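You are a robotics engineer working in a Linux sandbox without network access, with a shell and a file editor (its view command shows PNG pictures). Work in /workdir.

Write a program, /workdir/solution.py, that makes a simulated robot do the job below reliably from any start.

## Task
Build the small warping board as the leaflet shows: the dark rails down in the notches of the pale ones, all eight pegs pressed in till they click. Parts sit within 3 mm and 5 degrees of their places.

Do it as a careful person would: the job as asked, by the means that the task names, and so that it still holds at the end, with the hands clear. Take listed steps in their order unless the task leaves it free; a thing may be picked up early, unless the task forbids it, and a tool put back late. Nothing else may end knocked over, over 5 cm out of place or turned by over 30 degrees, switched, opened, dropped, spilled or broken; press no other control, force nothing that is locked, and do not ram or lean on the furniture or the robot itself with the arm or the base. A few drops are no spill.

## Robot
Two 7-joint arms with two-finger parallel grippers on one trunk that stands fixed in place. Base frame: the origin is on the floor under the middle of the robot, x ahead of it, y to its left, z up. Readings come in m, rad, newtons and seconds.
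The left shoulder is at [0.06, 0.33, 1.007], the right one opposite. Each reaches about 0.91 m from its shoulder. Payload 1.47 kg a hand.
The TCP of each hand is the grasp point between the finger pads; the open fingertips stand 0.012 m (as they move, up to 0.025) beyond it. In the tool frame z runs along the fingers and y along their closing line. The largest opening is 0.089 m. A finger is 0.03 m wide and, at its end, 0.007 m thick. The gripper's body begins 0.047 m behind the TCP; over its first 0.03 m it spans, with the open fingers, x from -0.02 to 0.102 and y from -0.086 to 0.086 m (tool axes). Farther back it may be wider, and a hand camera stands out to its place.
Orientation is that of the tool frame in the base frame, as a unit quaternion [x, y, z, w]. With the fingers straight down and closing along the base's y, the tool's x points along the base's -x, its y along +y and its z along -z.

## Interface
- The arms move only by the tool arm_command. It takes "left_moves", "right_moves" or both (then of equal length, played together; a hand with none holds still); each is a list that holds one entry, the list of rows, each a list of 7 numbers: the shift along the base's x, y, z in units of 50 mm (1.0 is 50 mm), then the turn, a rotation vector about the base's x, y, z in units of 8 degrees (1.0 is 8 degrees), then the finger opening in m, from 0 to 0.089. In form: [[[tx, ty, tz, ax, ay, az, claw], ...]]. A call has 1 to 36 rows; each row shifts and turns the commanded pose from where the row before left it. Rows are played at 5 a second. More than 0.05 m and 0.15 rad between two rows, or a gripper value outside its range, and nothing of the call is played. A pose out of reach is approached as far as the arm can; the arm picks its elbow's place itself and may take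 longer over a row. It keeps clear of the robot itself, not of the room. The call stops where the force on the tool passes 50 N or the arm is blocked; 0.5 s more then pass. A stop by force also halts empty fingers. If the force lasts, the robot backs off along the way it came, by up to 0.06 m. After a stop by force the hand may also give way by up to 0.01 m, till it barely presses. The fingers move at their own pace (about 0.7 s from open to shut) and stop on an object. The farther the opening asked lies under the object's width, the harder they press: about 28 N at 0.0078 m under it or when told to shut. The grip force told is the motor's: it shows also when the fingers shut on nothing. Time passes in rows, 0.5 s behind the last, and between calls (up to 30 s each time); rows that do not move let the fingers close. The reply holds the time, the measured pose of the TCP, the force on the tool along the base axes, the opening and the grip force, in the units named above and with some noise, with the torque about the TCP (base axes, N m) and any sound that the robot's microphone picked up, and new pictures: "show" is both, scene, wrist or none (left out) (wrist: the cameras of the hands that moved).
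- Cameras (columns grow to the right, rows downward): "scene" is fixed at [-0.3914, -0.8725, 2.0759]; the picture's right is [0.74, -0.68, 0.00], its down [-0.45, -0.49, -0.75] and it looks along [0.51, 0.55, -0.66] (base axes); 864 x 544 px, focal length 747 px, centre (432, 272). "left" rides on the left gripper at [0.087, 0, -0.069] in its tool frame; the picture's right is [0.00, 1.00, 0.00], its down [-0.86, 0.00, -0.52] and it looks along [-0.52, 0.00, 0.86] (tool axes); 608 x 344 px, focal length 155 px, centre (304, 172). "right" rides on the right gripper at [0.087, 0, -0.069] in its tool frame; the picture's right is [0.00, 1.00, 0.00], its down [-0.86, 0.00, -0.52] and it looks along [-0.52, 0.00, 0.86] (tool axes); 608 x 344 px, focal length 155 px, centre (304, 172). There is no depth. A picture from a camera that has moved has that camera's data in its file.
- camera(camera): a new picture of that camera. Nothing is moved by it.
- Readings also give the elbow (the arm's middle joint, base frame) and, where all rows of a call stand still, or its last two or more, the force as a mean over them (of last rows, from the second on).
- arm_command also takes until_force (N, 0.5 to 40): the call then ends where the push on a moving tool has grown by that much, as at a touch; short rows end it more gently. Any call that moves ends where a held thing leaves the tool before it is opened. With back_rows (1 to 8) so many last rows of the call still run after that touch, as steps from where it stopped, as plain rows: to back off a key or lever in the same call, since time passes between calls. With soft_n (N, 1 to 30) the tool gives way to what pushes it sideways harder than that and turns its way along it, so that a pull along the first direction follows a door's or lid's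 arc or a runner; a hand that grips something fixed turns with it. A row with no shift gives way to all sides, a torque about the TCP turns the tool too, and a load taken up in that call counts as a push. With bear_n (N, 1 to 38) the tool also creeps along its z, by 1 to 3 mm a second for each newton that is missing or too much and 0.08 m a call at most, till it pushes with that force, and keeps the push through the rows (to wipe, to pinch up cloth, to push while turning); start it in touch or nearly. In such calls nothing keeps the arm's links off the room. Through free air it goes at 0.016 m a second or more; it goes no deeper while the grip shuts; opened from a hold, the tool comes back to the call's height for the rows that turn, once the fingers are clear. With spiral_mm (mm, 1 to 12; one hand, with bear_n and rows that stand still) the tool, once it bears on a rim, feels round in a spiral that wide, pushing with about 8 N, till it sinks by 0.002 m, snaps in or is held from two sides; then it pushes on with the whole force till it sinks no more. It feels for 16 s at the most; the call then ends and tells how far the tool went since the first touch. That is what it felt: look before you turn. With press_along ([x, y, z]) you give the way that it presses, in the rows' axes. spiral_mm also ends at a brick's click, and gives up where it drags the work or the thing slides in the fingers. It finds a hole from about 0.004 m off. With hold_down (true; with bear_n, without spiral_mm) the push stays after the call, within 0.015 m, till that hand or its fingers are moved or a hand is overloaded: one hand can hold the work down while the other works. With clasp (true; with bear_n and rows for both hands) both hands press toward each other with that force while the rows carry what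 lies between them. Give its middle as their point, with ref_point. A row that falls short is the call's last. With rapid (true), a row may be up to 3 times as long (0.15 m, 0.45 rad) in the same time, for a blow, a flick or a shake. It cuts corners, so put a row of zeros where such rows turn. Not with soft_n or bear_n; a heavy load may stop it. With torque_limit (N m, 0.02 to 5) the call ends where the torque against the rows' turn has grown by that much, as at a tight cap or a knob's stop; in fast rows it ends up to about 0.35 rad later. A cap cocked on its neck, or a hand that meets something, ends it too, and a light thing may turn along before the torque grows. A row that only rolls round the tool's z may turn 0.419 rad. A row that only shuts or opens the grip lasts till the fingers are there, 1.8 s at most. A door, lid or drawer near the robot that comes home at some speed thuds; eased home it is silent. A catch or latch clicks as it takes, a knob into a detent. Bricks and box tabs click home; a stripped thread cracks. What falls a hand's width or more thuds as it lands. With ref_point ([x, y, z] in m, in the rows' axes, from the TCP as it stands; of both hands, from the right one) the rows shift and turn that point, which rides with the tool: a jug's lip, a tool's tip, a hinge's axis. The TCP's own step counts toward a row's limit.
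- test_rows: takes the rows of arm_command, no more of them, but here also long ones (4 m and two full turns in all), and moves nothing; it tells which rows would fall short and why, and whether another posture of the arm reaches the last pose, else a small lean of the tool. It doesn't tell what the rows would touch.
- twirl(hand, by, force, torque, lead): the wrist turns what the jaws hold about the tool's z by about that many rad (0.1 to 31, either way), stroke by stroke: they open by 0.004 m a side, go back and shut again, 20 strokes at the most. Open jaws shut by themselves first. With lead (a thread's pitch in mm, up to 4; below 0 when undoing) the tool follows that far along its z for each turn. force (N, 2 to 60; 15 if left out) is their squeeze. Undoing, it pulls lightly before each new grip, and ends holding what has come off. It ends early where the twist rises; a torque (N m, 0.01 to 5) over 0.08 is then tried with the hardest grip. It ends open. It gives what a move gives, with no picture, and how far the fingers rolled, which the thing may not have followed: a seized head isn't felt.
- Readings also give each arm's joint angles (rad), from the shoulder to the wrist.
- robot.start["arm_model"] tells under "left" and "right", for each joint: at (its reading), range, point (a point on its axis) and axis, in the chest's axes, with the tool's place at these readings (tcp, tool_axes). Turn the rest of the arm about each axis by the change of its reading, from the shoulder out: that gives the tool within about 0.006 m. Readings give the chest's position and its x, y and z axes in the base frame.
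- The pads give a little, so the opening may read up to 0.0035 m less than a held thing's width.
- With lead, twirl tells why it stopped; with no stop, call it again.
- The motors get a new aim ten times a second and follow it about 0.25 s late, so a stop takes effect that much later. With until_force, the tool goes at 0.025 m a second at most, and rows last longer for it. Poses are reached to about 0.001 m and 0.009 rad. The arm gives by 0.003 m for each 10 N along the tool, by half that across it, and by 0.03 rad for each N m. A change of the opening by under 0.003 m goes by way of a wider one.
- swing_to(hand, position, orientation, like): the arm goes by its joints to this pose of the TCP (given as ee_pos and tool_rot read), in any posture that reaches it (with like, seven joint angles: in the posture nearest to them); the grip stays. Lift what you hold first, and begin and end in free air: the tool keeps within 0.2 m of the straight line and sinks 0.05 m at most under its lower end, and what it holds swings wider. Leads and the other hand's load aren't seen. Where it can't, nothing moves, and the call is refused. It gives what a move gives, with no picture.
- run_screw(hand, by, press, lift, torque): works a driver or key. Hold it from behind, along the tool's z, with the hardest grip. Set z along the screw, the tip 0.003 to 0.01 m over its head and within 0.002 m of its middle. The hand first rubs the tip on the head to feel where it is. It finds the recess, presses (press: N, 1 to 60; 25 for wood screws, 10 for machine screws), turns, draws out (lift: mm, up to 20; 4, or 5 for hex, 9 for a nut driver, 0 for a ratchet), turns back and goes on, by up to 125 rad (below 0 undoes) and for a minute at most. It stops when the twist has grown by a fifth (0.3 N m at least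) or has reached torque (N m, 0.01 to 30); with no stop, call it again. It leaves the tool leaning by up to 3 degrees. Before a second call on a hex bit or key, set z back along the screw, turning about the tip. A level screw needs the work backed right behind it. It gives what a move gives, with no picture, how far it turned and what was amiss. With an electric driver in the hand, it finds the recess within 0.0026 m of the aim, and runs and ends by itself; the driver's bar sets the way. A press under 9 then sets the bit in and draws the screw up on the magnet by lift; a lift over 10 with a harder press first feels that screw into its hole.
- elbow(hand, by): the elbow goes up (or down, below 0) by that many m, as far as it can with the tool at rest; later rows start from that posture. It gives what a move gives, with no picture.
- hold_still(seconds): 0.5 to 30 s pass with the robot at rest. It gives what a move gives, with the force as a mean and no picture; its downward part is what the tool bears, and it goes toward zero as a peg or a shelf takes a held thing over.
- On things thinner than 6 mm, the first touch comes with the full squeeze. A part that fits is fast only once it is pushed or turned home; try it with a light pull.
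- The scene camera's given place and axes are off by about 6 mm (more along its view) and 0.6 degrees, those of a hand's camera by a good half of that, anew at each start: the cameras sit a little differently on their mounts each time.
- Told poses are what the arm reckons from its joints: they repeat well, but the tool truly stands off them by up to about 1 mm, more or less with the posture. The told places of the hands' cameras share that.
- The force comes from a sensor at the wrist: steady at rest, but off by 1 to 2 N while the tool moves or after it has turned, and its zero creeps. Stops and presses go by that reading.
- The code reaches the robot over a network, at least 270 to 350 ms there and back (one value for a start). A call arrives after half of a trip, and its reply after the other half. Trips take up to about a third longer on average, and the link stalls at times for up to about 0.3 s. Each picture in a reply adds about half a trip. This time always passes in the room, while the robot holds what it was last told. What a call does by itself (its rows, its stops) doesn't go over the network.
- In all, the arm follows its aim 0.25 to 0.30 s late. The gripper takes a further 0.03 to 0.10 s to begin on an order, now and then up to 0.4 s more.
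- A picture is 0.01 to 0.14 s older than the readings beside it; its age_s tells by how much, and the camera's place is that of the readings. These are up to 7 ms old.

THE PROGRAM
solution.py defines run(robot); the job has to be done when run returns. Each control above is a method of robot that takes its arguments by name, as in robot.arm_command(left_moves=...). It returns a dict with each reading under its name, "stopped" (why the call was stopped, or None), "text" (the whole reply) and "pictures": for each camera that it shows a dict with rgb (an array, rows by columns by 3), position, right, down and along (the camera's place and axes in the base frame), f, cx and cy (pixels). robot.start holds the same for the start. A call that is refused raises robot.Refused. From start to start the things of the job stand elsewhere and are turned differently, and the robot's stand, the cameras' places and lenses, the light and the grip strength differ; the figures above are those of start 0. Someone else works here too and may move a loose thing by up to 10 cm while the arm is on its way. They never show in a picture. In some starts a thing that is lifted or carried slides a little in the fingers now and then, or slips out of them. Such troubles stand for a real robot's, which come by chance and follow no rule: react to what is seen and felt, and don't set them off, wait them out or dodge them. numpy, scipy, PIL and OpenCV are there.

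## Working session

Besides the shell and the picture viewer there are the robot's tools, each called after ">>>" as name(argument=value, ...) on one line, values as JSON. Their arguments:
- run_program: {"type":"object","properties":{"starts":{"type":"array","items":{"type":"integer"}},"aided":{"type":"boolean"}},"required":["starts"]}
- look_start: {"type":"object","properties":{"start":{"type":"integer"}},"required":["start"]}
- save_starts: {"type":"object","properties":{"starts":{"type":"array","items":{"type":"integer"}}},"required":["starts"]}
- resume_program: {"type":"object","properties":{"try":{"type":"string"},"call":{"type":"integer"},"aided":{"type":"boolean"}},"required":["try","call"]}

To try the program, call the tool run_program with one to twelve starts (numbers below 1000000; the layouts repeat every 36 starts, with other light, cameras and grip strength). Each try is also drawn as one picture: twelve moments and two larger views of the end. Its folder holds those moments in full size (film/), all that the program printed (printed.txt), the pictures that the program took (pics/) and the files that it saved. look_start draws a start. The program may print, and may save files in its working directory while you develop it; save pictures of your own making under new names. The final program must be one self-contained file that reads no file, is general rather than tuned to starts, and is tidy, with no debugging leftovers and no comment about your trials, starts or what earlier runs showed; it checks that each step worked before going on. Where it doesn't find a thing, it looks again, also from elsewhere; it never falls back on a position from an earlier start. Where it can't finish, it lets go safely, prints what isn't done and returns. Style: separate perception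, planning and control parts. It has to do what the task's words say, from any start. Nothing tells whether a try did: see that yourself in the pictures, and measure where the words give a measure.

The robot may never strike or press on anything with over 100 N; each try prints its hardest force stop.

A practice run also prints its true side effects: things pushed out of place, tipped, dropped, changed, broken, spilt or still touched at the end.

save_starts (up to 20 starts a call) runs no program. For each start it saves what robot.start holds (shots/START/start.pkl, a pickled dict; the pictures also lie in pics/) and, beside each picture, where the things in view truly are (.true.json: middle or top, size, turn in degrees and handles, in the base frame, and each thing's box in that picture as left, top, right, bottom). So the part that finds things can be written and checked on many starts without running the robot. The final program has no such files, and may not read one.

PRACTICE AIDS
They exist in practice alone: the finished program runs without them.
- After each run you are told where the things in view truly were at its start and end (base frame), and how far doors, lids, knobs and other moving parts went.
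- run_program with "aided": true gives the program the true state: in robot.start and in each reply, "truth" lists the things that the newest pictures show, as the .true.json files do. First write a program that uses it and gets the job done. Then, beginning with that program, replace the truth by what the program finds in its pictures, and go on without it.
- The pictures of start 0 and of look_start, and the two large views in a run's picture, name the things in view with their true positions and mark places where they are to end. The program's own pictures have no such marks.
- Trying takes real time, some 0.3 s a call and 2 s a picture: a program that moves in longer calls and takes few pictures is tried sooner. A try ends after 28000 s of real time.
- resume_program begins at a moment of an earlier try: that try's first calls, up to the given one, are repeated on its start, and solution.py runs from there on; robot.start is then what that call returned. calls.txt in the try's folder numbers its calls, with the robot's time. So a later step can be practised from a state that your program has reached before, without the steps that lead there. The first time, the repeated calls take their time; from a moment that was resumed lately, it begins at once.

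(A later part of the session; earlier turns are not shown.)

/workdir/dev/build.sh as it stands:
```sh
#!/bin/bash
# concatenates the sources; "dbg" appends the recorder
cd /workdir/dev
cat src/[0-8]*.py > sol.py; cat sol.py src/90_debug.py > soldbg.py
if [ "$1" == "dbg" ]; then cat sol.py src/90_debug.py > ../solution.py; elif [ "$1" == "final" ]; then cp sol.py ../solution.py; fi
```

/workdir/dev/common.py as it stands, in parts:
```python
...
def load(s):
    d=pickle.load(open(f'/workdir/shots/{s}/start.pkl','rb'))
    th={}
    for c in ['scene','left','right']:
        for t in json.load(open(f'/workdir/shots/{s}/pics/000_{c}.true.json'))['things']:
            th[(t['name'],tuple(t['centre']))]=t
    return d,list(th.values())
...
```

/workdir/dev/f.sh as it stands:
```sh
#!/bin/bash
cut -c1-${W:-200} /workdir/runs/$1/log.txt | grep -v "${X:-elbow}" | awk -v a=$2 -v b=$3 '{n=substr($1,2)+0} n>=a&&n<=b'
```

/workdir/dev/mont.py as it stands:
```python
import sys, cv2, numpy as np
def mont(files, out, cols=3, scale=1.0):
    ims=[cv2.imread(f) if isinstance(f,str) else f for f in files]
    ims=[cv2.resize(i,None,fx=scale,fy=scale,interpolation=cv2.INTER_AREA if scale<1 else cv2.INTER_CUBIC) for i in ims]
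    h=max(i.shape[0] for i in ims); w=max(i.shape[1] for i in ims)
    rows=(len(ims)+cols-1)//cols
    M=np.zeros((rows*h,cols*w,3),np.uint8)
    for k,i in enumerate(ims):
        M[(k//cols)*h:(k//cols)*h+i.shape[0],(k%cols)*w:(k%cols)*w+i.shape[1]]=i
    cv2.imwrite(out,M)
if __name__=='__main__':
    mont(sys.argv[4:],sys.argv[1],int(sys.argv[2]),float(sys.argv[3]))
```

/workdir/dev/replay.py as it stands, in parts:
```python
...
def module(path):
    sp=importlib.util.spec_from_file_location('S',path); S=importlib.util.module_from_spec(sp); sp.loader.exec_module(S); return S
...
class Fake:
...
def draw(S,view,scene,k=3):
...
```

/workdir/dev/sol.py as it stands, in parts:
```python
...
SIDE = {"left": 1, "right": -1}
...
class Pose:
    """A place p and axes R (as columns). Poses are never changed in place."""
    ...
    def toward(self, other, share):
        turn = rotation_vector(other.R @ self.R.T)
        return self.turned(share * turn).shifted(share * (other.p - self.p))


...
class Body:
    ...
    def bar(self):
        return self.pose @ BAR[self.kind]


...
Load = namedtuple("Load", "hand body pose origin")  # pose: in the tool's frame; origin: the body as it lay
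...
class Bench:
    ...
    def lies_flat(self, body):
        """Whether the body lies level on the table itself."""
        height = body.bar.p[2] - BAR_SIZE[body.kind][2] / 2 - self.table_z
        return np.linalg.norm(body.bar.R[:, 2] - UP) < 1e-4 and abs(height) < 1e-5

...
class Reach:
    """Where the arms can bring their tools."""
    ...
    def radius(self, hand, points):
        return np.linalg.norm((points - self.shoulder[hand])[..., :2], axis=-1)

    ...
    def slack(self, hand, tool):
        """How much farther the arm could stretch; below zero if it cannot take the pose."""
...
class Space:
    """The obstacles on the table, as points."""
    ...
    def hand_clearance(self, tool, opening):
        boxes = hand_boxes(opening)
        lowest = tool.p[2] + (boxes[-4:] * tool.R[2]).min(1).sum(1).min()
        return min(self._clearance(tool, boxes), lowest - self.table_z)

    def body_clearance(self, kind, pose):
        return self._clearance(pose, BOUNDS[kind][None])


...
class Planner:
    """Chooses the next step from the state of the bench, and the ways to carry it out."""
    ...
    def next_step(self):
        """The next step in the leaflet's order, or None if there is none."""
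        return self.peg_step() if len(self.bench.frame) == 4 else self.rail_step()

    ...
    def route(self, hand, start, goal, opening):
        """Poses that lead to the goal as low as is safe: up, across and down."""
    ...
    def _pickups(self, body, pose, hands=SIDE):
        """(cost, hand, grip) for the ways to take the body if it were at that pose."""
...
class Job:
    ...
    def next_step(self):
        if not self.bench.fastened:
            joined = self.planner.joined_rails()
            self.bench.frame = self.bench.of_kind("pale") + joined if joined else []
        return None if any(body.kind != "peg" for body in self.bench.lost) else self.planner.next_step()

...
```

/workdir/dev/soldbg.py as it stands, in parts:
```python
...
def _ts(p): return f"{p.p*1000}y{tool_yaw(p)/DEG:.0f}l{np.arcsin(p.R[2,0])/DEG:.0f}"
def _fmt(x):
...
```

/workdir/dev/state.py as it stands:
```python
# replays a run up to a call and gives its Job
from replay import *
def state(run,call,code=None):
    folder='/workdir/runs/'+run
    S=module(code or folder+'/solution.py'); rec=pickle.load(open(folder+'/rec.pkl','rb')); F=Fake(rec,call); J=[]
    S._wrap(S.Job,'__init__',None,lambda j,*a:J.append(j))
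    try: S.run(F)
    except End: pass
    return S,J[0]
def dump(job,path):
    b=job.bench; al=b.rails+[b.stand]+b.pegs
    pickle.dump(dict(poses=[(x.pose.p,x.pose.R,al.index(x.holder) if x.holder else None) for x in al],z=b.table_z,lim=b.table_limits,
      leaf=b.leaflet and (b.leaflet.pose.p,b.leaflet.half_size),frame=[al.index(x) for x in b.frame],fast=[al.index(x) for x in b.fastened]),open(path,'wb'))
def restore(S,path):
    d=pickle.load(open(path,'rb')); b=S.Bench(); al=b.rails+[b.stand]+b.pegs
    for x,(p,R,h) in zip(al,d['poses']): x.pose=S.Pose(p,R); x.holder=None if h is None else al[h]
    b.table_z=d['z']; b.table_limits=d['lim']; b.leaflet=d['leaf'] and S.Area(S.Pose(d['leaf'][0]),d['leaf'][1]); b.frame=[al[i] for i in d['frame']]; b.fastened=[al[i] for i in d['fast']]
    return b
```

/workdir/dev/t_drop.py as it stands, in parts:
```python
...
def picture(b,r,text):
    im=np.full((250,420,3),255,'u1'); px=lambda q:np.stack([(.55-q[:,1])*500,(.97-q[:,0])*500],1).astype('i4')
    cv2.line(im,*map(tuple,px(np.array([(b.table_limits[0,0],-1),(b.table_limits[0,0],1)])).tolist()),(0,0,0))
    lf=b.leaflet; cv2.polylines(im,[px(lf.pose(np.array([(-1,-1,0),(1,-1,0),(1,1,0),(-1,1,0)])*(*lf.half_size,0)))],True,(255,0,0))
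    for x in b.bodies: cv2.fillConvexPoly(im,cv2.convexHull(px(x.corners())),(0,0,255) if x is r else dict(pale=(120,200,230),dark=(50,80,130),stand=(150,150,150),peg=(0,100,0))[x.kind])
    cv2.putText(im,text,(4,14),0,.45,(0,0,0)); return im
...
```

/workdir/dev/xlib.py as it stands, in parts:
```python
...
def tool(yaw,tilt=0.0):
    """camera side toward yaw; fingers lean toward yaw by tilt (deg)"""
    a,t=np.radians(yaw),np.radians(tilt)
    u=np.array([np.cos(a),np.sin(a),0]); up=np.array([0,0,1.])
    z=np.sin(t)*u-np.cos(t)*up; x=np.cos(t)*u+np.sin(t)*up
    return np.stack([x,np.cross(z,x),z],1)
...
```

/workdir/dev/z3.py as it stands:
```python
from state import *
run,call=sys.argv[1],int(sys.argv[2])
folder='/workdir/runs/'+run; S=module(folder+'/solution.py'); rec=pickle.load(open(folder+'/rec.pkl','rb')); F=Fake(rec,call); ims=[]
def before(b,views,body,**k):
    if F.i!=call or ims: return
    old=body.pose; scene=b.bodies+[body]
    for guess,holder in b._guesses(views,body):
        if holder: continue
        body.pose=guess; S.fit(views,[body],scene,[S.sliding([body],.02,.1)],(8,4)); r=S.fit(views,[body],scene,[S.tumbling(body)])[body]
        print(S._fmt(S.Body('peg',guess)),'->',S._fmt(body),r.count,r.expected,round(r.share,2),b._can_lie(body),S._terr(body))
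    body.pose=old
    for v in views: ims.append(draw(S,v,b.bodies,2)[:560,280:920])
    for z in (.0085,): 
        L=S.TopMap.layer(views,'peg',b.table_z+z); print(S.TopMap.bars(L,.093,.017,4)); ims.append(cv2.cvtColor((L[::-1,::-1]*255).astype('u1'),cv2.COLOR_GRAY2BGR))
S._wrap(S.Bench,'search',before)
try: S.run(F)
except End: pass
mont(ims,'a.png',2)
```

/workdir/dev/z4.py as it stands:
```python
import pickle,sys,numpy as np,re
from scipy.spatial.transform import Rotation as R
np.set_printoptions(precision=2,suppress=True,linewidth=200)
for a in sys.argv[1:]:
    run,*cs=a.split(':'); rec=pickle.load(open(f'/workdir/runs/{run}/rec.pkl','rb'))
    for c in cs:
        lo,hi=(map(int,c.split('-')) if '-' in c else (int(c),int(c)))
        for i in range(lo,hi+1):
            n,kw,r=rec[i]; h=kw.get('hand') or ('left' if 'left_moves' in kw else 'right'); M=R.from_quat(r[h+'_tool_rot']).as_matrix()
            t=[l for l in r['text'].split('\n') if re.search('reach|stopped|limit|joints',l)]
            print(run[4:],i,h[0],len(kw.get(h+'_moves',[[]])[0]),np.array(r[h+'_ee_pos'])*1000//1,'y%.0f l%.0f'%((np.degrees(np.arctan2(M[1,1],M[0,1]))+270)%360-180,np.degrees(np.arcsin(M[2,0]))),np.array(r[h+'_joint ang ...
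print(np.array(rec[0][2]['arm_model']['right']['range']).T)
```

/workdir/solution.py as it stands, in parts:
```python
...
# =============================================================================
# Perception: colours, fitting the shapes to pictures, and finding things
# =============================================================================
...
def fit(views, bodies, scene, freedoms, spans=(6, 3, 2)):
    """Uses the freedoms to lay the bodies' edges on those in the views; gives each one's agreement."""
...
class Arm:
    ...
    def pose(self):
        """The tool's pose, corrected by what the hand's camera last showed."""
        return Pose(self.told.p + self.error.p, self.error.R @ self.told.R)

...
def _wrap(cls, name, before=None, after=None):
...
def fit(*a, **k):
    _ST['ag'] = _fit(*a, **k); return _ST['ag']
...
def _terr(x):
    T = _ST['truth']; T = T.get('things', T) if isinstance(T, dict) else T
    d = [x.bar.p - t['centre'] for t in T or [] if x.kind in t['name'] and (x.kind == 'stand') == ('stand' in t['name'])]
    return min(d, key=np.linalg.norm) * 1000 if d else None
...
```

```bash
cd /workdir/dev; export OMP_NUM_THREADS=1; cat > z5.py <<'E'
# dumps the bench of a run at a call:  z5.py RUN call
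from state import *
run,call=sys.argv[1],int(sys.argv[2])
S,J=state(run,call); dump(J,f'cases/{run}_{call}.pkl')
E
mkdir -p cases; (python z5.py 024_start13 324 & python z5.py 024_start17 324; wait) 2>&1 | tail -5
cat > z6.py <<'E'
# plans on a dumped bench
from t_drop import *
from mont import mont
ims=[]
for f in sys.argv[1:]:
    b=restore(S,f); s=int(f.split('start')[1].split('_')[0])%36
    P=Planner(b,Reach(load(s)[0])); r=[p for p in b.pegs if not p.holder][0]
    print(f,S._fmt(r),'mid',r.bar.p*1000,'flat',b.lies_flat(r),S._fmt(b.table_limits),S._fmt(b.leaflet),[round(P.reach.radius(h,r.bar.p),3) for h in SIDE],P.reach.shoulder)
    print(' pickups',[(round(c,1),h) for c,h,g in P._pickups(r,r.pose)]); t=time.time(); print(' ',S._fmt(P.next_step()),time.time()-t)
    ims.append(cv2.resize(picture(b,r,f),None,fx=1.5,fy=1.5))
mont(ims,'a.png',2)
E
./build.sh; python z6.py cases/024_start13_324.pkl cases/024_start17_324.pkl
```

```text
Taking stock: a part slipped out of the right hand.
Taking stock: dropped.
Taking stock: dropped.
Taking stock: a peg is not where it was.
Not done: 1 of the eight pegs have not clicked in.
cases/024_start13_324.pkl peg[847.1 245.1 770.8]ax[ 0.7 -9.9 -0.8] mid [850.6 198.9 766.9] flat False [[ 495.  -395. ] [ 845.   438.5]] Area([922.5 300.  740.1]y0.0 [100.  247.5]) [np.float64(0.801), np.float64(0.951)] {'left': array([0.1, 0.3, 1. ]), 'right': array([ 0.1, -0.3,  1. ])}
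 pickups []
  None 0.9766809940338135
cases/024_start17_324.pkl peg[746.8 -28.8 748.1]ax[ 3.4 -9.4 -0. ] mid [762.5 -72.5 748.1] flat True [[ 495.  -545. ] [ 897.6  312.4]] Area([915.   41.2 739.6]y0.0 [100.  253.7]) [np.float64(0.81), np.float64(0.748)] {'left': array([0.1, 0.3, 1. ]), 'right': array([ 0.1, -0.3,  1. ])}
 pickups []
  None 1.7259314060211182
```

View /workdir/dev/a.png

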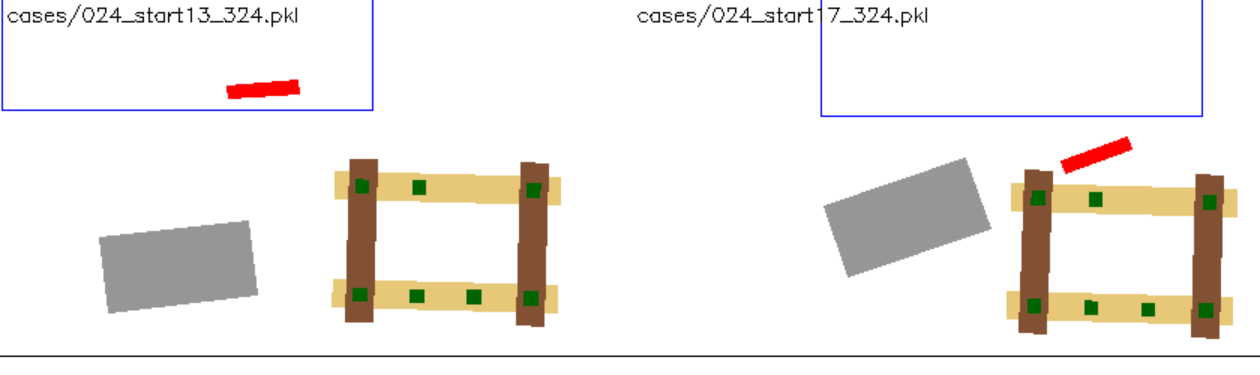

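```bash
cd /workdir/dev; export OMP_NUM_THREADS=1; W=200 ./f.sh 024_start0 161 203 | grep -v "push off"; python z3.py 024_start0 172 2>&1 | tail -22
```

```text
[161 370.4] DROP at 14 15
[162 374.6] SETBACK dropped
[164 378.3] TAKE STOCK
[174 398.3]   track 0.4s pa99/301 pa78/317 da92/220 da95/238 st81/249 pe96/57 pe85/56 pe98/57 pe98/57 pe95/74 pe94/75 pe77/111 gone 
[181 413.5]   track 0.6s pa98/552 pa89/593 da68/340 da99/368 st94/266 pe100/52 pe96/33 pe70/157 gone 
[181 413.5] search 1.9s False peg[630.1 -15.4 779.2]ax[-0. -0. 10.] in None err [ 1.  -1.6 19.7]
[192 441.8]   track 0.7s pa98/438 pa66/211 da93/198 da96/350 st85/321 pe89/96 pe82/140 pe90/30 pe86/73 pe98/54 pe90/166 pe65/20 gone 
[192 441.8] search 2.8s False peg[630.1 -15.4 779.2]ax[-0. -0. 10.] in None err [ 1.  -1.6 19.7]
[195 452.4]   track 0.6s pa93/566 pa81/499 da83/376 da80/340 st89/294 pe97/43 pe94/95 pe90/30 pe90/84 pe94/52 pe95/138 pe39/168 gone 
[195 452.4] search 3.1s False peg[630.1 -15.4 779.2]ax[-0. -0. 10.] in None err [ 1.  -1.6 19.7]
[200 470.4]   track 0.7s pa94/587 pa88/540 da69/309 da99/398 st83/253 pe93/31 pe100/40 pe71/142 gone 
[200 470.4] search 3.0s False peg[630.1 -15.4 779.2]ax[-0. -0. 10.] in None err [ 1.  -1.6 19.7]
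[203 481.3]   track 0.6s pa95/388 pa76/372 da94/376 da99/158 pe84/169 gone 
[203 481.3] search 3.2s True peg[895.1 196.1 755.7]ax[-0.7 -9.9  1.1] in None err [142.8 163.  -28.1]
[203 481.3]   level_off peg [10.7  9. ]
[203 481.3]   track 0.6s pa95/389 pa77/373 da94/375 da99/158 pe85/169 pe58/128 gone 
[203 481.3] next_step 1.1s Insert(peg[620.3 370.4 747.2]ax[ 0.  0. 10.] left [ 1.  -1.2 80.8]y131l15 Hole(dark[676.1 -13.6 750.2]y0.7 -0.0720 0))
Taking stock: dropped.
Not done: 7 of the eight pegs have not clicked in.
Traceback (most recent call last):
  File "/workdir/dev/z3.py", line 18, in <module>
    mont(ims,'a.png',2)
    ~~~~^^^^^^^^^^^^^^^
  File "/workdir/dev/mont.py", line 5, in mont
    h=max(i.shape[0] for i in ims); w=max(i.shape[1] for i in ims)
ValueError: max() iterable argument is empty
```

```bash
cd /workdir/dev; export OMP_NUM_THREADS=1; grep ' table ' ../runs/024_start0/log.txt | cut -c1-200; python z3.py 024_start0 181 2>&1 | tail -28 | cut -c1-200
```

```text
[25 78.9] table 0.7402 [[ 545.  -395. ] [ 895.   514.7]] Area([962.5 213.7 740.2]y0.0 [100.  238.7]) err [ 0.5 -0.4  0.2] [ 0.6 -0.4  0.2] [ 0.6 -0.1  0.2] [ 0.7 -0.8  0.2]
Taking stock: dropped.
peg[728.4  98.8 748.7]ax[  0.9 -10.    0. ] -> peg[737.5 103.2 744.2]ax[  0.2 -10.   -0.1] 61 65 0.83 False [-10.6  69.7 -45.2]
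peg[736.6   6.2 748.7]ax[-0.9 10.   0. ] -> peg[739.4  11.7 743.1]ax[-0.2 10.   0.1] 62 74 0.52 False [-10.5  71.2 -45.5]
peg[725.9 198.8 748.7]ax[  0.9 -10.    0. ] -> peg[735.8 204.2 743.9]ax[  0.2 -10.   -0.1] 58 70 0.41 False [-12.2 170.7 -45.4]
peg[734.1 106.2 748.7]ax[-0.9 10.   0. ] -> peg[737.2 109.9 744.3]ax[-0.  10.  -0.2] 46 51 0.9 False [-11.9 169.4 -45.8]
[(0.9068360328674316, np.float64(0.6200000000000002), np.float64(0.5274999999999717), np.float64(1.5707963267948966)), (0.8141852617263794, np.float64(0.6200000000000002), np.float64(0.474999999999972
```

View /workdir/dev/a.png

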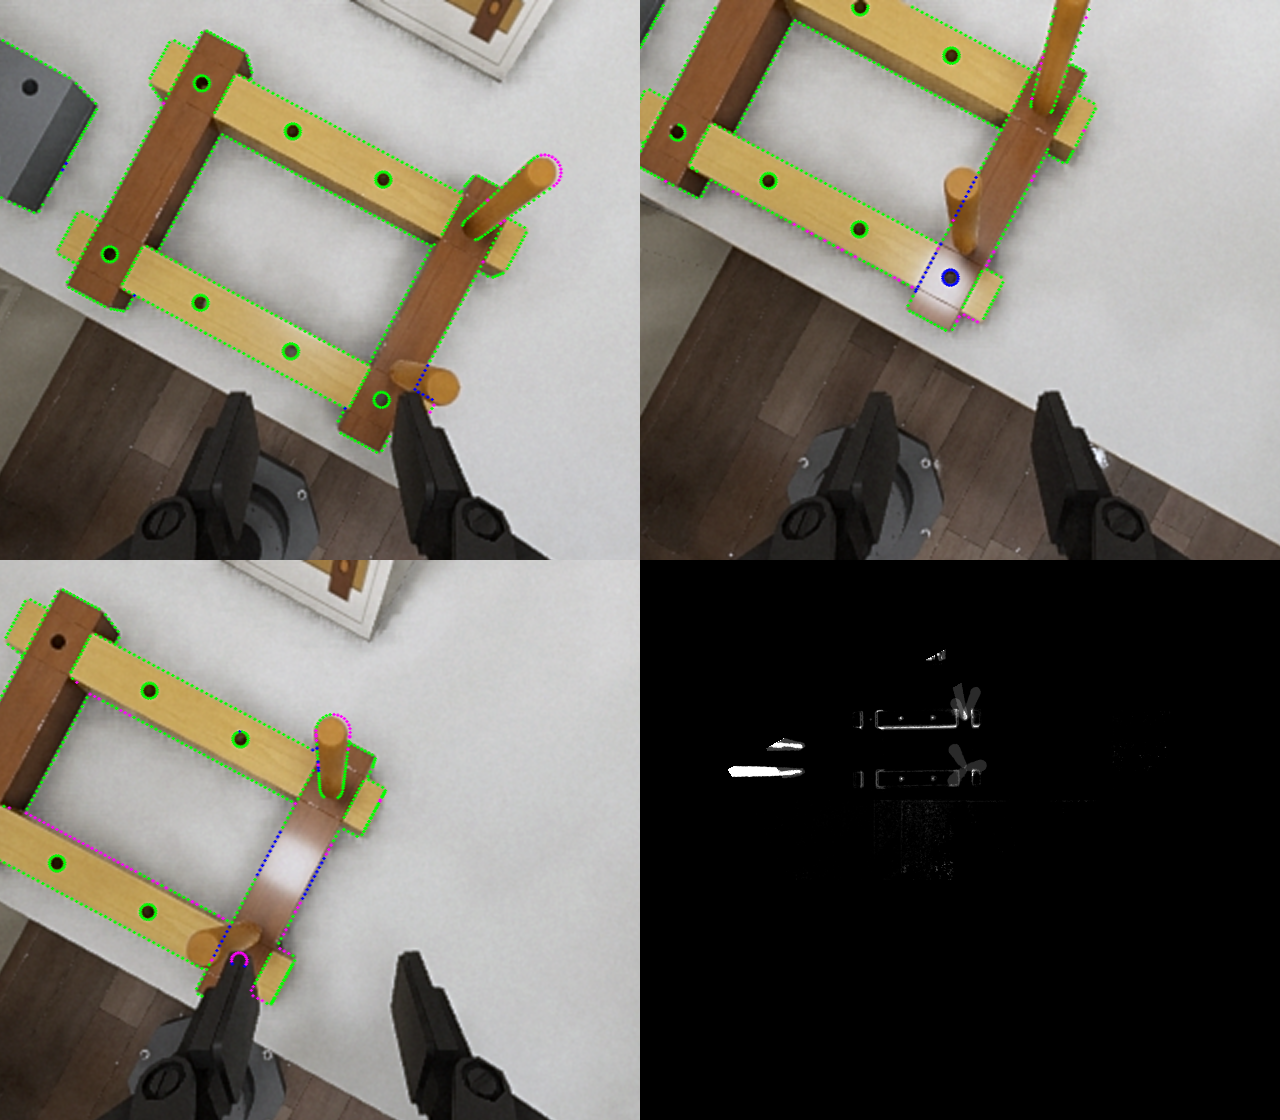

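```bash
cd /workdir/dev; export OMP_NUM_THREADS=1; cat > z7.py <<'E'
# records all loaded routes and seated_tool calls of a run for offline tests
from state import *
run=sys.argv[1]; folder='/workdir/runs/'+run; S=module(folder+'/solution.py'); rec=pickle.load(open(folder+'/rec.pkl','rb')); F=Fake(rec,len(rec)-1); out=[]
class J: pass
def before(P,hand,start,goal,opening):
    L=P.bench.load
    if L and L.hand==hand and L.body.kind=='peg' and (start@L.pose).R[2,2]<.9:
        j=J(); j.bench=P.bench; f=f'cases/r_{run}_{F.i}.pkl'; dump(j,f); d=pickle.load(open(f,'rb'))
        d['route']=(hand,(start.p,start.R),(goal.p,goal.R),opening,P.bench.pegs.index(L.body),(L.pose.p,L.pose.R)); d['start']={k:v for k,v in rec[0][2].items() if k!='pictures'}; pickle.dump(d,open(f,'wb'))
S._wrap(S.Planner,'route',before)
try: S.run(F)
except End: pass
E
(for s in 25 8 5; do python z7.py 024_start$s; done >/dev/null 2>&1 & for s in 28 33 0; do python z7.py 024_start$s; done >/dev/null 2>&1; wait); ls cases
```

```text
024_start13_324.pkl
024_start17_324.pkl
r_024_start0_259.pkl
r_024_start0_312.pkl
r_024_start0_403.pkl
r_024_start0_423.pkl
r_024_start0_462.pkl
r_024_start25_189.pkl
r_024_start25_222.pkl
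r_024_start25_223.pkl
r_024_start25_243.pkl
r_024_start25_244.pkl
r_024_start25_264.pkl
r_024_start25_265.pkl
r_024_start25_284.pkl
r_024_start25_285.pkl
r_024_start25_303.pkl
r_024_start25_304.pkl
r_024_start25_323.pkl
r_024_start25_336.pkl
r_024_start25_436.pkl
r_024_start28_195.pkl
r_024_start28_196.pkl
r_024_start28_216.pkl
r_024_start28_217.pkl
r_024_start28_236.pkl
r_024_start28_262.pkl
r_024_start28_274.pkl
r_024_start28_309.pkl
r_024_start28_322.pkl
r_024_start28_423.pkl
r_024_start28_444.pkl
r_024_start33_198.pkl
r_024_start33_251.pkl
r_024_start33_281.pkl
r_024_start33_431.pkl
r_024_start5_139.pkl
r_024_start5_199.pkl
r_024_start5_281.pkl
r_024_start5_292.pkl
r_024_start5_321.pkl
r_024_start5_349.pkl
r_024_start5_360.pkl
r_024_start8_258.pkl
r_024_start8_270.pkl
r_024_start8_271.pkl
r_024_start8_293.pkl
r_024_start8_397.pkl
r_024_start8_409.pkl
r_024_start8_410.pkl
r_024_start8_434.pkl
r_024_start8_488.pkl
```

```bash
cd /workdir/dev; export OMP_NUM_THREADS=1; cat > t_route.py <<'E'
from t_drop import *
import glob
for f in sorted(glob.glob('cases/r_*'+(sys.argv[1] if len(sys.argv)>1 else '')+'*.pkl')):
    d=pickle.load(open(f,'rb')); b=restore(S,f); hand,st,go,op,i,lp=d['route']; st,go=Pose(*st),Pose(*go)
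    b.load=Load(hand,b.pegs[i],Pose(*lp),None); P=Planner(b,Reach(d['start'])); t=time.time(); way=[st]+P.route(hand,st,go,op); t=time.time()-t; sp=Space(b)
    T=[a.toward(c,u) for a,c in zip(way,way[1:]) for u in np.linspace(0,1,30)]
    print(f[12:-4],hand[0],S._ts(st),S._ts(go),'slack ends %.0f %.0f min %.0f'%tuple(1000*x for x in(P.reach.slack(hand,st),P.reach.slack(hand,go),min(P.reach.slack(hand,x) for x in T))),
      'hand %.0f peg %.0f'%(1000*min(sp.hand_clearance(x,op) for x in T),1000*min(sp.body_clearance('peg',x@b.load.pose) for x in T)),len(way),'z %.0f x %.0f'%(1000*max(x.p[2] for x in T),1000*(min(x.p[0] for x in T)-b.table_limits[0,0])),'%.1fs'%t)
E
python t_route.py | sed 's/\.[0-9]\([] ]\)/\1/g; s/  */ /g'
```

```text
start0_259 r [637 -90 803]y96l65 [621 4 849]y114l-45 slack ends 109 17 min 17 hand 22 peg 12 3 z 849 x 76 0.1s
start0_312 r [641 -92 803]y93l66 [649 -34 849]y-55l-45 slack ends 113 4 min 3 hand 17 peg 11 4 z 849 x 97 0.1s
start0_403 l [686 94 770]y-53l25 [ 677 -136 815]y-60l25 slack ends 127 32 min 32 hand 16 peg 19 4 z 831 x 132 0.3s
start0_423 r [ 678 -132 800. ]y120l45 [ 678 -132 809]y120l45 slack ends 6 6 min 6 hand 30 peg 30 2 z 810 x 133 0.0s
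start0_462 r [ 678 -132 799]y121l45 [593 98 836]y131l-45 slack ends 4 16 min 4 hand 18 peg 10 4 z 836 x 48 0.2s
start25_189 r [692 -21 818]y90l31 [567 190 860]y153l-45 slack ends 60 21 min 21 hand 30 peg 10 3 z 861 x 70 0.1s
start25_222 r [697 -19 820. ]y93l30 [601 159. 860]y-63l-45 slack ends 47 11 min -49 hand 30 peg 2 5 z 861 x 104 0.5s
start25_223 r [655 55 838]y26l-3 [696 -19 828]y93l30 slack ends -8 47 min -8 hand 29 peg 11 5 z 839 x 144 0.1s
start25_243 r [701 -20. 819]y96l32 [602. 155 860]y-63l-45 slack ends 36 14 min -22 hand 30 peg 10 5 z 861 x 104 0.8s
start25_244 r [613 65 843]y1l-13 [701 -20. 828]y95l32 slack ends -8 38 min -8 hand 30 peg 16 4 z 843 x 116 0.1s
start25_264 r [703 -19 818]y96l32 [601 156 860]y-63l-45 slack ends 34 13 min -24 hand 30 peg 8 5 z 861 x 104 0.8s
start25_265 r [615 63 841]y4l-12 [703 -19 829. ]y96l32 slack ends -8 36 min -8 hand 30 peg 14 4 z 842 x 118 0.1s
start25_284 r [706. -17 817]y96l28 [601. 160 860]y-63l-45 slack ends 31 12 min -30 hand 30 peg 6 5 z 861 x 103 0.8s
start25_285 r [617. 55 838]y11l-11 [705 -17 828]y96l28 slack ends -8 30 min -8 hand 30 peg 12 4 z 839 x 120 0.1s
start25_303 r [706 -19. 818]y97l30 [602. 158 861. ]y-63l-45 slack ends 30 11 min -28 hand 30 peg 7 5 z 861 x 105 0.8s
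start25_304 r [616 58 841]y8l-11 [706 -18 828]y97l30 slack ends -7 30 min -7 hand 30 peg 12 4 z 841 x 119 0.1s
start25_323 r [707 -15 788]y98l14 [ 657 -121 814]y0l25 slack ends 12 176 min 10 hand 3 peg -0 4 z 824 x 160 0.2s
start25_336 l [ 680 -120 797]y0l52 [606 162 835]y-53l-38 slack ends 77 0 min 0 hand 7 peg 17 3 z 836 x 109 0.2s
start25_436 r [626 105 800]y94l45 [567 66 835]y130l-45 slack ends 76 54 min 54 hand 18 peg 11 4 z 836 x 70 0.2s
start28_195 r [632 152 819]y93l51 [611 111 849]y-66l-45 slack ends 60 35 min -18 hand 3 peg 5 5 z 850 x 116 0.5s
start28_196 r [620 127 837]y6l-1 [633 153 829]y93l51 slack ends -8 59 min -8 hand 12 peg 7 4 z 838 x 125 0.0s
start28_216 r [635 153 817]y93l51 [611 113 849]y-66l-45 slack ends 57 33 min -20 hand 3 peg 5 5 z 849 x 117 0.5s
start28_217 r [620. 129 833. ]y6l-1 [634 153. 827]y93l51 slack ends -8 58 min -8 hand 11 peg 3 4 z 833 x 125 0.0s
start28_236 r [637. 167 822]y93l49 [585 143 835]y150l-45 slack ends 48 42 min 32 hand 20 peg 8 4 z 836 x 91 0.3s
start28_262 l [635 167. 792]y93l25 [712 238 815]y60l25 slack ends 75 88 min 75 hand 12 peg -3 3 z 815 x 140 0.1s
start28_274 l [706 222 798]y60l45 [624 147 848]y40l-45 slack ends 99 1 min 1 hand 30 peg 10 3 z 849 x 130 0.2s
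start28_309 l [770 268 769]y-64l25 [741 232 814]y90l25 slack ends 49 5 min 5 hand 7 peg -0 4 z 815 x 221 0.5s
start28_322 l [741 266. 799]y-90l45 [690 113 848]y-125l-45 slack ends 27 75 min 27 hand 29 peg 10 4 z 849 x 133 0.3s
start28_423 l [623 151. 789]y-105l20 [692 231 814]y90l25 slack ends 123 50 min 47 hand 2 peg -3 5 z 849 x 129 0.6s
start28_444 l [692 278 797]y-90l52 [594 46 861]y44l-38 slack ends 66 42 min 39 hand 9 peg 20 4 z 881 x 99 0.5s
start33_198 r [681 92 797]y95l52 [626 27 849]y128l-38 slack ends 34 42 min 34 hand 4 peg 12 3 z 849 x 81 0.1s
start33_251 l [656 207 816]y89l50 [644 221 861]y-69l-45 slack ends 42 3 min 2 hand 22 peg 10 4 z 861 x 99 0.2s
start33_281 l [656 209 817]y89l49 [642 221 860]y-69l-45 slack ends 44 5 min 4 hand 24 peg 10 4 z 860 x 97 0.2s
start33_431 l [713. 288 798. ]y1l45 [675 436 853]y82l-45 slack ends 206 13 min 13 hand 18 peg 12 3 z 854 x 130 0.3s
start5_139 r [667 18 800]y92l45 [ 616 -133 849]y-49l-45 slack ends 78 36 min 36 hand 29 peg 11 3 z 850 x 121 0.3s
start5_199 r [673 -55 800]y86l45 [619 91 849]y-68l-45 slack ends 103 39 min 1 hand 14 peg 10 3 z 849 x 124 0.1s
start5_281 l [622 159 784. ]y58l8 [583 216 816. ]y-30l25 slack ends 137 273 min 127 hand 9 peg 1 4 z 868 x 89 0.2s
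start5_292 l [559. 231 799]y-30l52 [712 -9 861]y-132l-38 slack ends 347 2 min 2 hand 12 peg 13 3 z 862 x 64 0.3s
start5_321 l [558 234 798]y-30l52 [712 -10 862]y-132l-38 slack ends 348 2 min 2 hand 12 peg 13 3 z 863 x 63 0.3s
start5_349 l [666 39 766]y-113l0 [587. 215. 811]y-30l0 slack ends 45 175 min 42 hand 9 peg 2 5 z 814 x 92 0.6s
start5_360 l [558 229 799]y-31l52 [710 -18 862. ]y-133l-38 slack ends 347 -1 min -1 hand 19 peg 10 4 z 862 x 63 0.3s
start8_258 r [ 646 -145. 770]y-14l25 [ 637 -322 815]y-120l25 slack ends 181 74 min 73 hand 3 peg 3 4 z 819 x 142 0.4s
start8_270 r [ 625 -339 800]y60l45 [561 -79. 849]y130l-45 slack ends 210 169 min 123 hand 13 peg 10 4 z 849 x 66 0.2s
start8_271 r [ 629 -216 842]y91l6 [ 626 -340 810]y60l45 slack ends 141 210 min 141 hand 23 peg 13 2 z 842 x 131 0.0s
start8_293 r [ 625 -341 800]y60l45 [562 -78 849]y130l-45 slack ends 210 169 min 123 hand 13 peg 10 4 z 850 x 67 0.2s
start8_397 r [725 -40 791]y-47l25 [ 648 -344 815]y-120l25 slack ends 17 66 min 16 hand 3 peg 1 5 z 827 x 153 0.5s
start8_409 r [ 644 -353 797]y61l52 [708 -79 862]y126l-38 slack ends 187 41 min 41 hand 25 peg 14 4 z 863 x 142 0.3s
start8_410 r [ 637 -244. 852]y88l14 [ 644 -353 808]y61l52 slack ends 141 188 min 141 hand 30 peg 17 2 z 852 x 142 0.0s
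start8_434 r [ 644 -354 799]y60l52 [708 -78. 862]y126l-38 slack ends 187 41 min 41 hand 24 peg 14 4 z 862 x 142 0.3s
start8_488 l [473 25 800]y-16l45 [556 -78 861]y-156l-45 slack ends 336 129 min 129 hand 18 peg 9 3 z 862 x -21 0.1s
```

```bash
cd /workdir/dev; export OMP_NUM_THREADS=1; python z4.py 024_start8:263-271 024_start8:406-410 024_start28:423-432 024_start33:259-260 024_start5:300-301 024_start0:267-268 | sed 's/[a-z]* joints allow a turn about the tool.s z of: \[[^]]*\]//' | cut -c1-190; W=160 ./f.sh 024_start33 255 260;  W=160 ./f.sh 024_start5 296 301; W=160 ./f.sh 024_start0 262 268; W=160 ./f.sh 024_start28 238 244
```

```text
start8 263 r 5 [ 637. -322.  827.] y-120 l25 [ 0.52  0.81 -0.54  1.41  0.02  1.28  2.17] 0.0276 
start8 264 r 2 [ 637. -322.  827.] y-120 l25 [ 0.52  0.81 -0.54  1.41  0.02  1.28  2.17] 0.0276 
start8 265 r 0 [ 637. -323.  827.] y-120 l25 [ 0.39  0.76 -0.35  1.4  -0.12  1.28  2.25] 0.0276 right hand out of reach, approached as far as the arm can: row 1
start8 266 r 28 [ 625. -340.  815.] y60 l45 [ 0.08  1.06 -0.73  1.48 -1.59 -1.35  0.87] 0.0276 
start8 267 r 2 [ 625. -341.  815.] y60 l45 [ 0.08  1.06 -0.73  1.47 -1.59 -1.36  0.87] 0.0276 
start8 268 r 11 [ 626. -341.  770.] y60 l45 [ 0.04  1.15 -0.68  1.45 -1.54 -1.32  0.8 ] 0.0276 
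start8 269 r 1 [ 626. -341.  770.] y60 l45 [ 0.04  1.14 -0.68  1.45 -1.54 -1.32  0.8 ] 0.0168 
start8 270 r 6 [ 625. -340.  800.] y60 l45 [ 0.06  1.08 -0.7   1.47 -1.58 -1.34  0.84] 0.0168 
start8 271 r 21 [ 629. -217.  841.] y91 l6 [ 0.29  1.35 -1.05  0.42 -2.02 -1.55  1.48] 0.0168 right hand out of reach, approached as far as the arm can: row 11 (row 11: joint 6 at its end (1
start8 406 r 2 [ 644. -354.  812.] y61 l52 [-0.03  1.19 -0.7   1.29 -1.48 -1.46  0.87] 0.0276 
start8 407 r 10 [ 644. -354.  767.] y61 l52 [-0.09  1.25 -0.61  1.25 -1.51 -1.38  0.82] 0.0276 
start8 408 r 1 [ 644. -354.  767.] y61 l52 [-0.09  1.25 -0.61  1.25 -1.51 -1.38  0.82] 0.0168 
start8 409 r 5 [ 644. -354.  797.] y61 l52 [-0.07  1.19 -0.62  1.28 -1.53 -1.4   0.85] 0.0168 
start8 410 r 21 [ 637. -244.  852.] y88 l14 [ 0.19  1.32 -0.94  0.45 -2.01 -1.55  1.42] 0.0168 right hand out of reach, approached as far as the arm can: row 10 (row 10: the arm is stretched
start28 423 l 1 [623. 151. 789.] y-105 l20 [-0.11  0.68  0.37  1.69  0.17  0.84 -1.77] 0.0167 
start28 424 l 36 [693. 232. 814.] y90 l25 [ 0.76  1.01 -0.76  1.25  0.22  1.17  1.73] 0.0167 
start28 425 l 3 [693. 232. 814.] y90 l25 [ 0.76  1.01 -0.76  1.25  0.22  1.17  1.73] 0.0167 
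start28 426 l 2 [693. 233. 799.] y90 l24 [ 0.75  1.01 -0.74  1.28  0.24  1.12  1.71] 0.0167 
start28 427 l 7 [693. 233. 771.] y90 l24 [ 0.74  1.06 -0.72  1.28  0.25  1.08  1.72] 0.0167 
start28 428 l 1 [693. 233. 771.] y90 l24 [ 0.74  1.06 -0.72  1.28  0.25  1.08  1.72] 0.0275 
start28 429 l 5 [693. 233. 826.] y90 l24 [ 0.75  0.97 -0.75  1.26  0.21  1.17  1.71] 0.0275 
start28 430 l 2 [693. 233. 826.] y90 l24 [ 0.75  0.97 -0.75  1.26  0.21  1.17  1.71] 0.0275 
start28 431 l 0 [693. 233. 826.] y90 l24 [ 0.46  0.85 -0.27  1.26 -0.22  1.17  1.93] 0.0275 left hand out of reach, approached as far as the arm can: row 1
start28 432 l 28 [692. 238. 818.] y-54 l47 [-1.07  1.33  1.24  1.87 -0.96  0.43 -0.55] 0.0275  stopped in row 22 (left hand): the arm was blocked (forearm on som
start33 259 l 6 [624. 223. 867.] y-68 l-40 [ 0.29  0.9   0.19  1.06 -0.6   1.74 -0.67] 0.0167 
start33 260 l 22 [628. 231. 863.] y-48 l-40 [ 0.32  1.27  0.07  0.38 -0.43  2.09 -0.58] 0.0167 left hand out of reach, approached as far as the arm can: row 6 (row 6: the arm is stretched; s
start5 300 l 6 [716.  12. 864.] y-133 l-30 [ 0.76  1.06 -0.35  0.87 -0.24  1.18 -1.64] 0.0168 
start5 301 l 36 [703.  15. 858.] y-119 l-30 [ 0.7   1.3  -0.4   0.4  -0.13  1.5  -1.48] 0.0168 left hand out of reach, approached as far as the arm can: row 5 (row 5: the arm is stretched; s
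start0 267 r 6 [600.   3. 851.] y116 l-42 [ 0.57  0.93  0.38  1.13 -0.96  1.55 -0.93] 0.0167 
start0 268 r 30 [603.  -4. 845.] y98 l-41 [ 0.72  1.35  0.29  0.35 -0.85  1.92 -0.96] 0.0167 right hand out of reach, approached as far as the arm can: row 5 (row 5: the arm is stretched; sh
[[-3.05 -2.02 -3.05 -0.05 -3.05 -1.66 -3.05]
 [ 3.05  2.06  3.05  3.16  3.05  3.11  3.05]]
[255 578.8]   track 0.3s pa92/26 pa86/74 da99/113 st94/148 pe100/27 pe100/24 pe96/29 pe53/41 pe*91/58 gone 
[255 578.8]   load moved peg [-6.9 -1.  -0.1] deg [-0.1  4.9 -0. ] in tool [37.8  0.8 77.7] err [-0.8  1.8 -1. ] seen True
[257 582.5]   feel True off [ 0.  -0.1 13.6] F [-0.5 -0.1  0.6]
[258 599.9] EXTRA {'the left tool went since the first touch': [0.0034, 0.0013, -0.0023]}
[258 599.9]   press (4,) {} went [ 3.5  0.8 -2.5] z 840.3 F [-0.6 -0.8  7.9]
[260 604.2] EXTRA {'left hand out of reach, approached as far as the arm can': 'row 6 (row 6: the arm is stretched; short by 0.003 m and 0.122 rad)'}
[260 604.2] SETBACK the left arm does not reach its goal
[296 718.0]   track 0.3s pa88/177 pa99/105 da49/53 da95/62 st95/100 pe*65/30 pe100/49 pe100/48 pe60/49 pe22/57 pe80/49 gone 
[296 718.0]   load moved peg [-9.7 -0.5  1.2] deg [-0.1  7.2  0. ] in tool [25.7  0.7 82.6] err [2.7 4.2 0.7] seen True
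[298 723.5]   feel True off [-0.4  0.3 14. ] F [-0.1  0.1  0.8]
[299 741.0] EXTRA {'the left tool went since the first touch': [0.0041, -0.001, -0.0025]}
[299 741.0]   press (4,) {} went [ 4.1 -1.5 -2.9] z 841.2 F [-0.   0.6  7.7]
[301 746.3] EXTRA {'left hand out of reach, approached as far as the arm can': 'row 5 (row 5: the arm is stretched; short by 0.004 m and 0.122 rad)'}
[301 746.3] SETBACK the left arm does not reach its goal
[262 651.5]   gauge [ 0.  -0.   0.2] err [-0.9  2.4  0.6]
[263 654.2]   track 0.2s pa82/97 pa89/84 da88/120 pe*82/58 pe93/47 gone 
[263 654.2]   load moved peg [-4.4  0.7  0.2] deg [ 0.2  3.6 -0. ] in tool [30.9 -0.1 66.3] err [-0.8  1.  -0.3] seen True
[265 658.1]   feel True off [ 0.7  0.3 13.5] F [-0.2 -0.1  0.2]
[266 675.6] EXTRA {'the right tool went since the first touch': [0.0035, 0.0006, -0.0029]}
[266 675.6]   press (4,) {} went [ 3.1  0.9 -2.9] z 826.8 F [-0.5  0.9  7.4]
[268 680.0] EXTRA {'right hand out of reach, approached as far as the arm can': 'row 5 (row 5: the arm is stretched; short by 0.001 m and 0.052 rad)'}
[268 680.0] SETBACK the right arm does not reach its goal
[238 575.0]   feel True off [ 1.6 -0.2 12.4] F [0.  0.  0.4]
[239 576.3]   gauge [ 0.   0.  -0.4] err [-2.   0.5 -0.2]
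[240 578.2]   track 0.2s pa63/141 pa71/181 da88/81 da70/144 st89/64 pe*73/49 pe100/19 pe93/48 pe89/47 gone 
[240 578.2]   load moved peg [ 5.8 -0.5  1.8] deg [ 0.2 -6.7  0. ] in tool [27.7 -0.1 50. ] err [-1.5  0.6  0. ] seen True
[242 582.0]   feel True off [-0.4  0.4 14.4] F [-0.5  0.1  0.7]
[243 599.5] EXTRA {'the right tool went since the first touch': [0.0023, 0.0041, -0.0055]}
[243 599.5]   press (4,) {} went [ 2.   4.2 -5.6] z 806.9 F [-0.9  0.   7.6]
[244 601.6] SETBACK a peg does not find its hole
```

```bash
cd /workdir/dev; export OMP_NUM_THREADS=1; grep -n "def draw" -A16 replay.py; cat > z8.py <<'E'
# shows the held body before and after the fit:  z8.py RUN:call:call ...
from state import *
ims=[]
for a in sys.argv[1:]:
    run,*calls=a.split(':'); calls=list(map(int,calls))
    folder='/workdir/runs/'+run; S=module(folder+'/solution.py'); rec=pickle.load(open(folder+'/rec.pkl','rb')); F=Fake(rec,max(calls))
    def before(b,v):
        if F.i in calls:
            b.load.body.pose=v.tool@b.load.pose; r=S.fit([v],[b.load.body],b.bodies,[],(2,))[b.load.body]; print(run,F.i,'prior',r.count,r.expected,r.share,S._terr(b.load.body))
            ims.append(draw(S,v,b.bodies,4)[300:850,1000:1430])
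    def after(b,r,c,v):
        if F.i in calls: ims.append(draw(S,v,b.bodies,4)[300:850,1000:1430]); print('  after',S._terr(b.load.body))
    S._wrap(S.Bench,'_search_load',before,after)
    try: S.run(F)
    except End: pass
mont(ims,'a.png',4)
E
python z8.py 024_start5:296:325 024_start33:255 024_start28:240 2>&1 | grep -v "Taking\|Not done"
```

```text
16:def draw(S,view,scene,k=3):
17-    im=cv2.resize(np.clip(view.image*200,0,255).astype('u1')[...,::-1],None,fx=k,fy=k,interpolation=cv2.INTER_CUBIC)
18-    for b in scene:
19-        m=S.match_edges(view,b,scene,2)
20-        if m is None or not len(m.points): continue
21-        P,e,_=S.misfits(m); px=view.project(P)[0]
22-        for p,f,ee in zip(px,m.found,e):
23-            cv2.circle(im,tuple(int(v) for v in np.round(((p+.5)*k-.5)*16)),16,(0,255,0) if f and abs(ee)<.8 else (255,0,255) if f else (255,0,0),-1,cv2.LINE_AA,4)
24-    return im
25-def run(folder,calls,code=None,crop=(150,20,460,260),k=2,cols=2,quiet=False):
26-    code=code or (folder+'/solution.py' if os.path.exists(folder+'/solution.py') else '/workdir/solution.py')
27-    S=module(code); rec=pickle.load(open(folder+'/rec.pkl','rb')); F=Fake(rec,max(calls) if calls else None); ims=[]
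28-    def after(b,r,c,views,*a,**kw):
29-        if F.i in calls:
30-            for v in views:
31-                im=draw(S,v,b.bodies,k)[crop[1]*k:crop[3]*k,crop[0]*k:crop[2]*k].copy(); cv2.putText(im,str(F.i),(5,20),0,.7,(0,0,255),2); ims.append(im)
32-    S._wrap(S.Bench,'track',None,after)
024_start5 296 prior 13 27 0.37142857142857144 [ 0.3  1.1 -0.1]
  after [2.7 4.2 0.6]
024_start5 325 prior 10 27 0.18571428571428572 [ 0.6  0.9 -0.8]
  after [5.3 6.4 0.3]
024_start33 255 prior 6 59 0.07647058823529412 [ 1.2 -0.6 -0.2]
  after [-0.5  1.4 -0.4]
024_start28 240 prior 24 53 0.4528301886792453 [-1.6 -0.2 -1.3]
  after [-1.7  0.6 -0.1]
```

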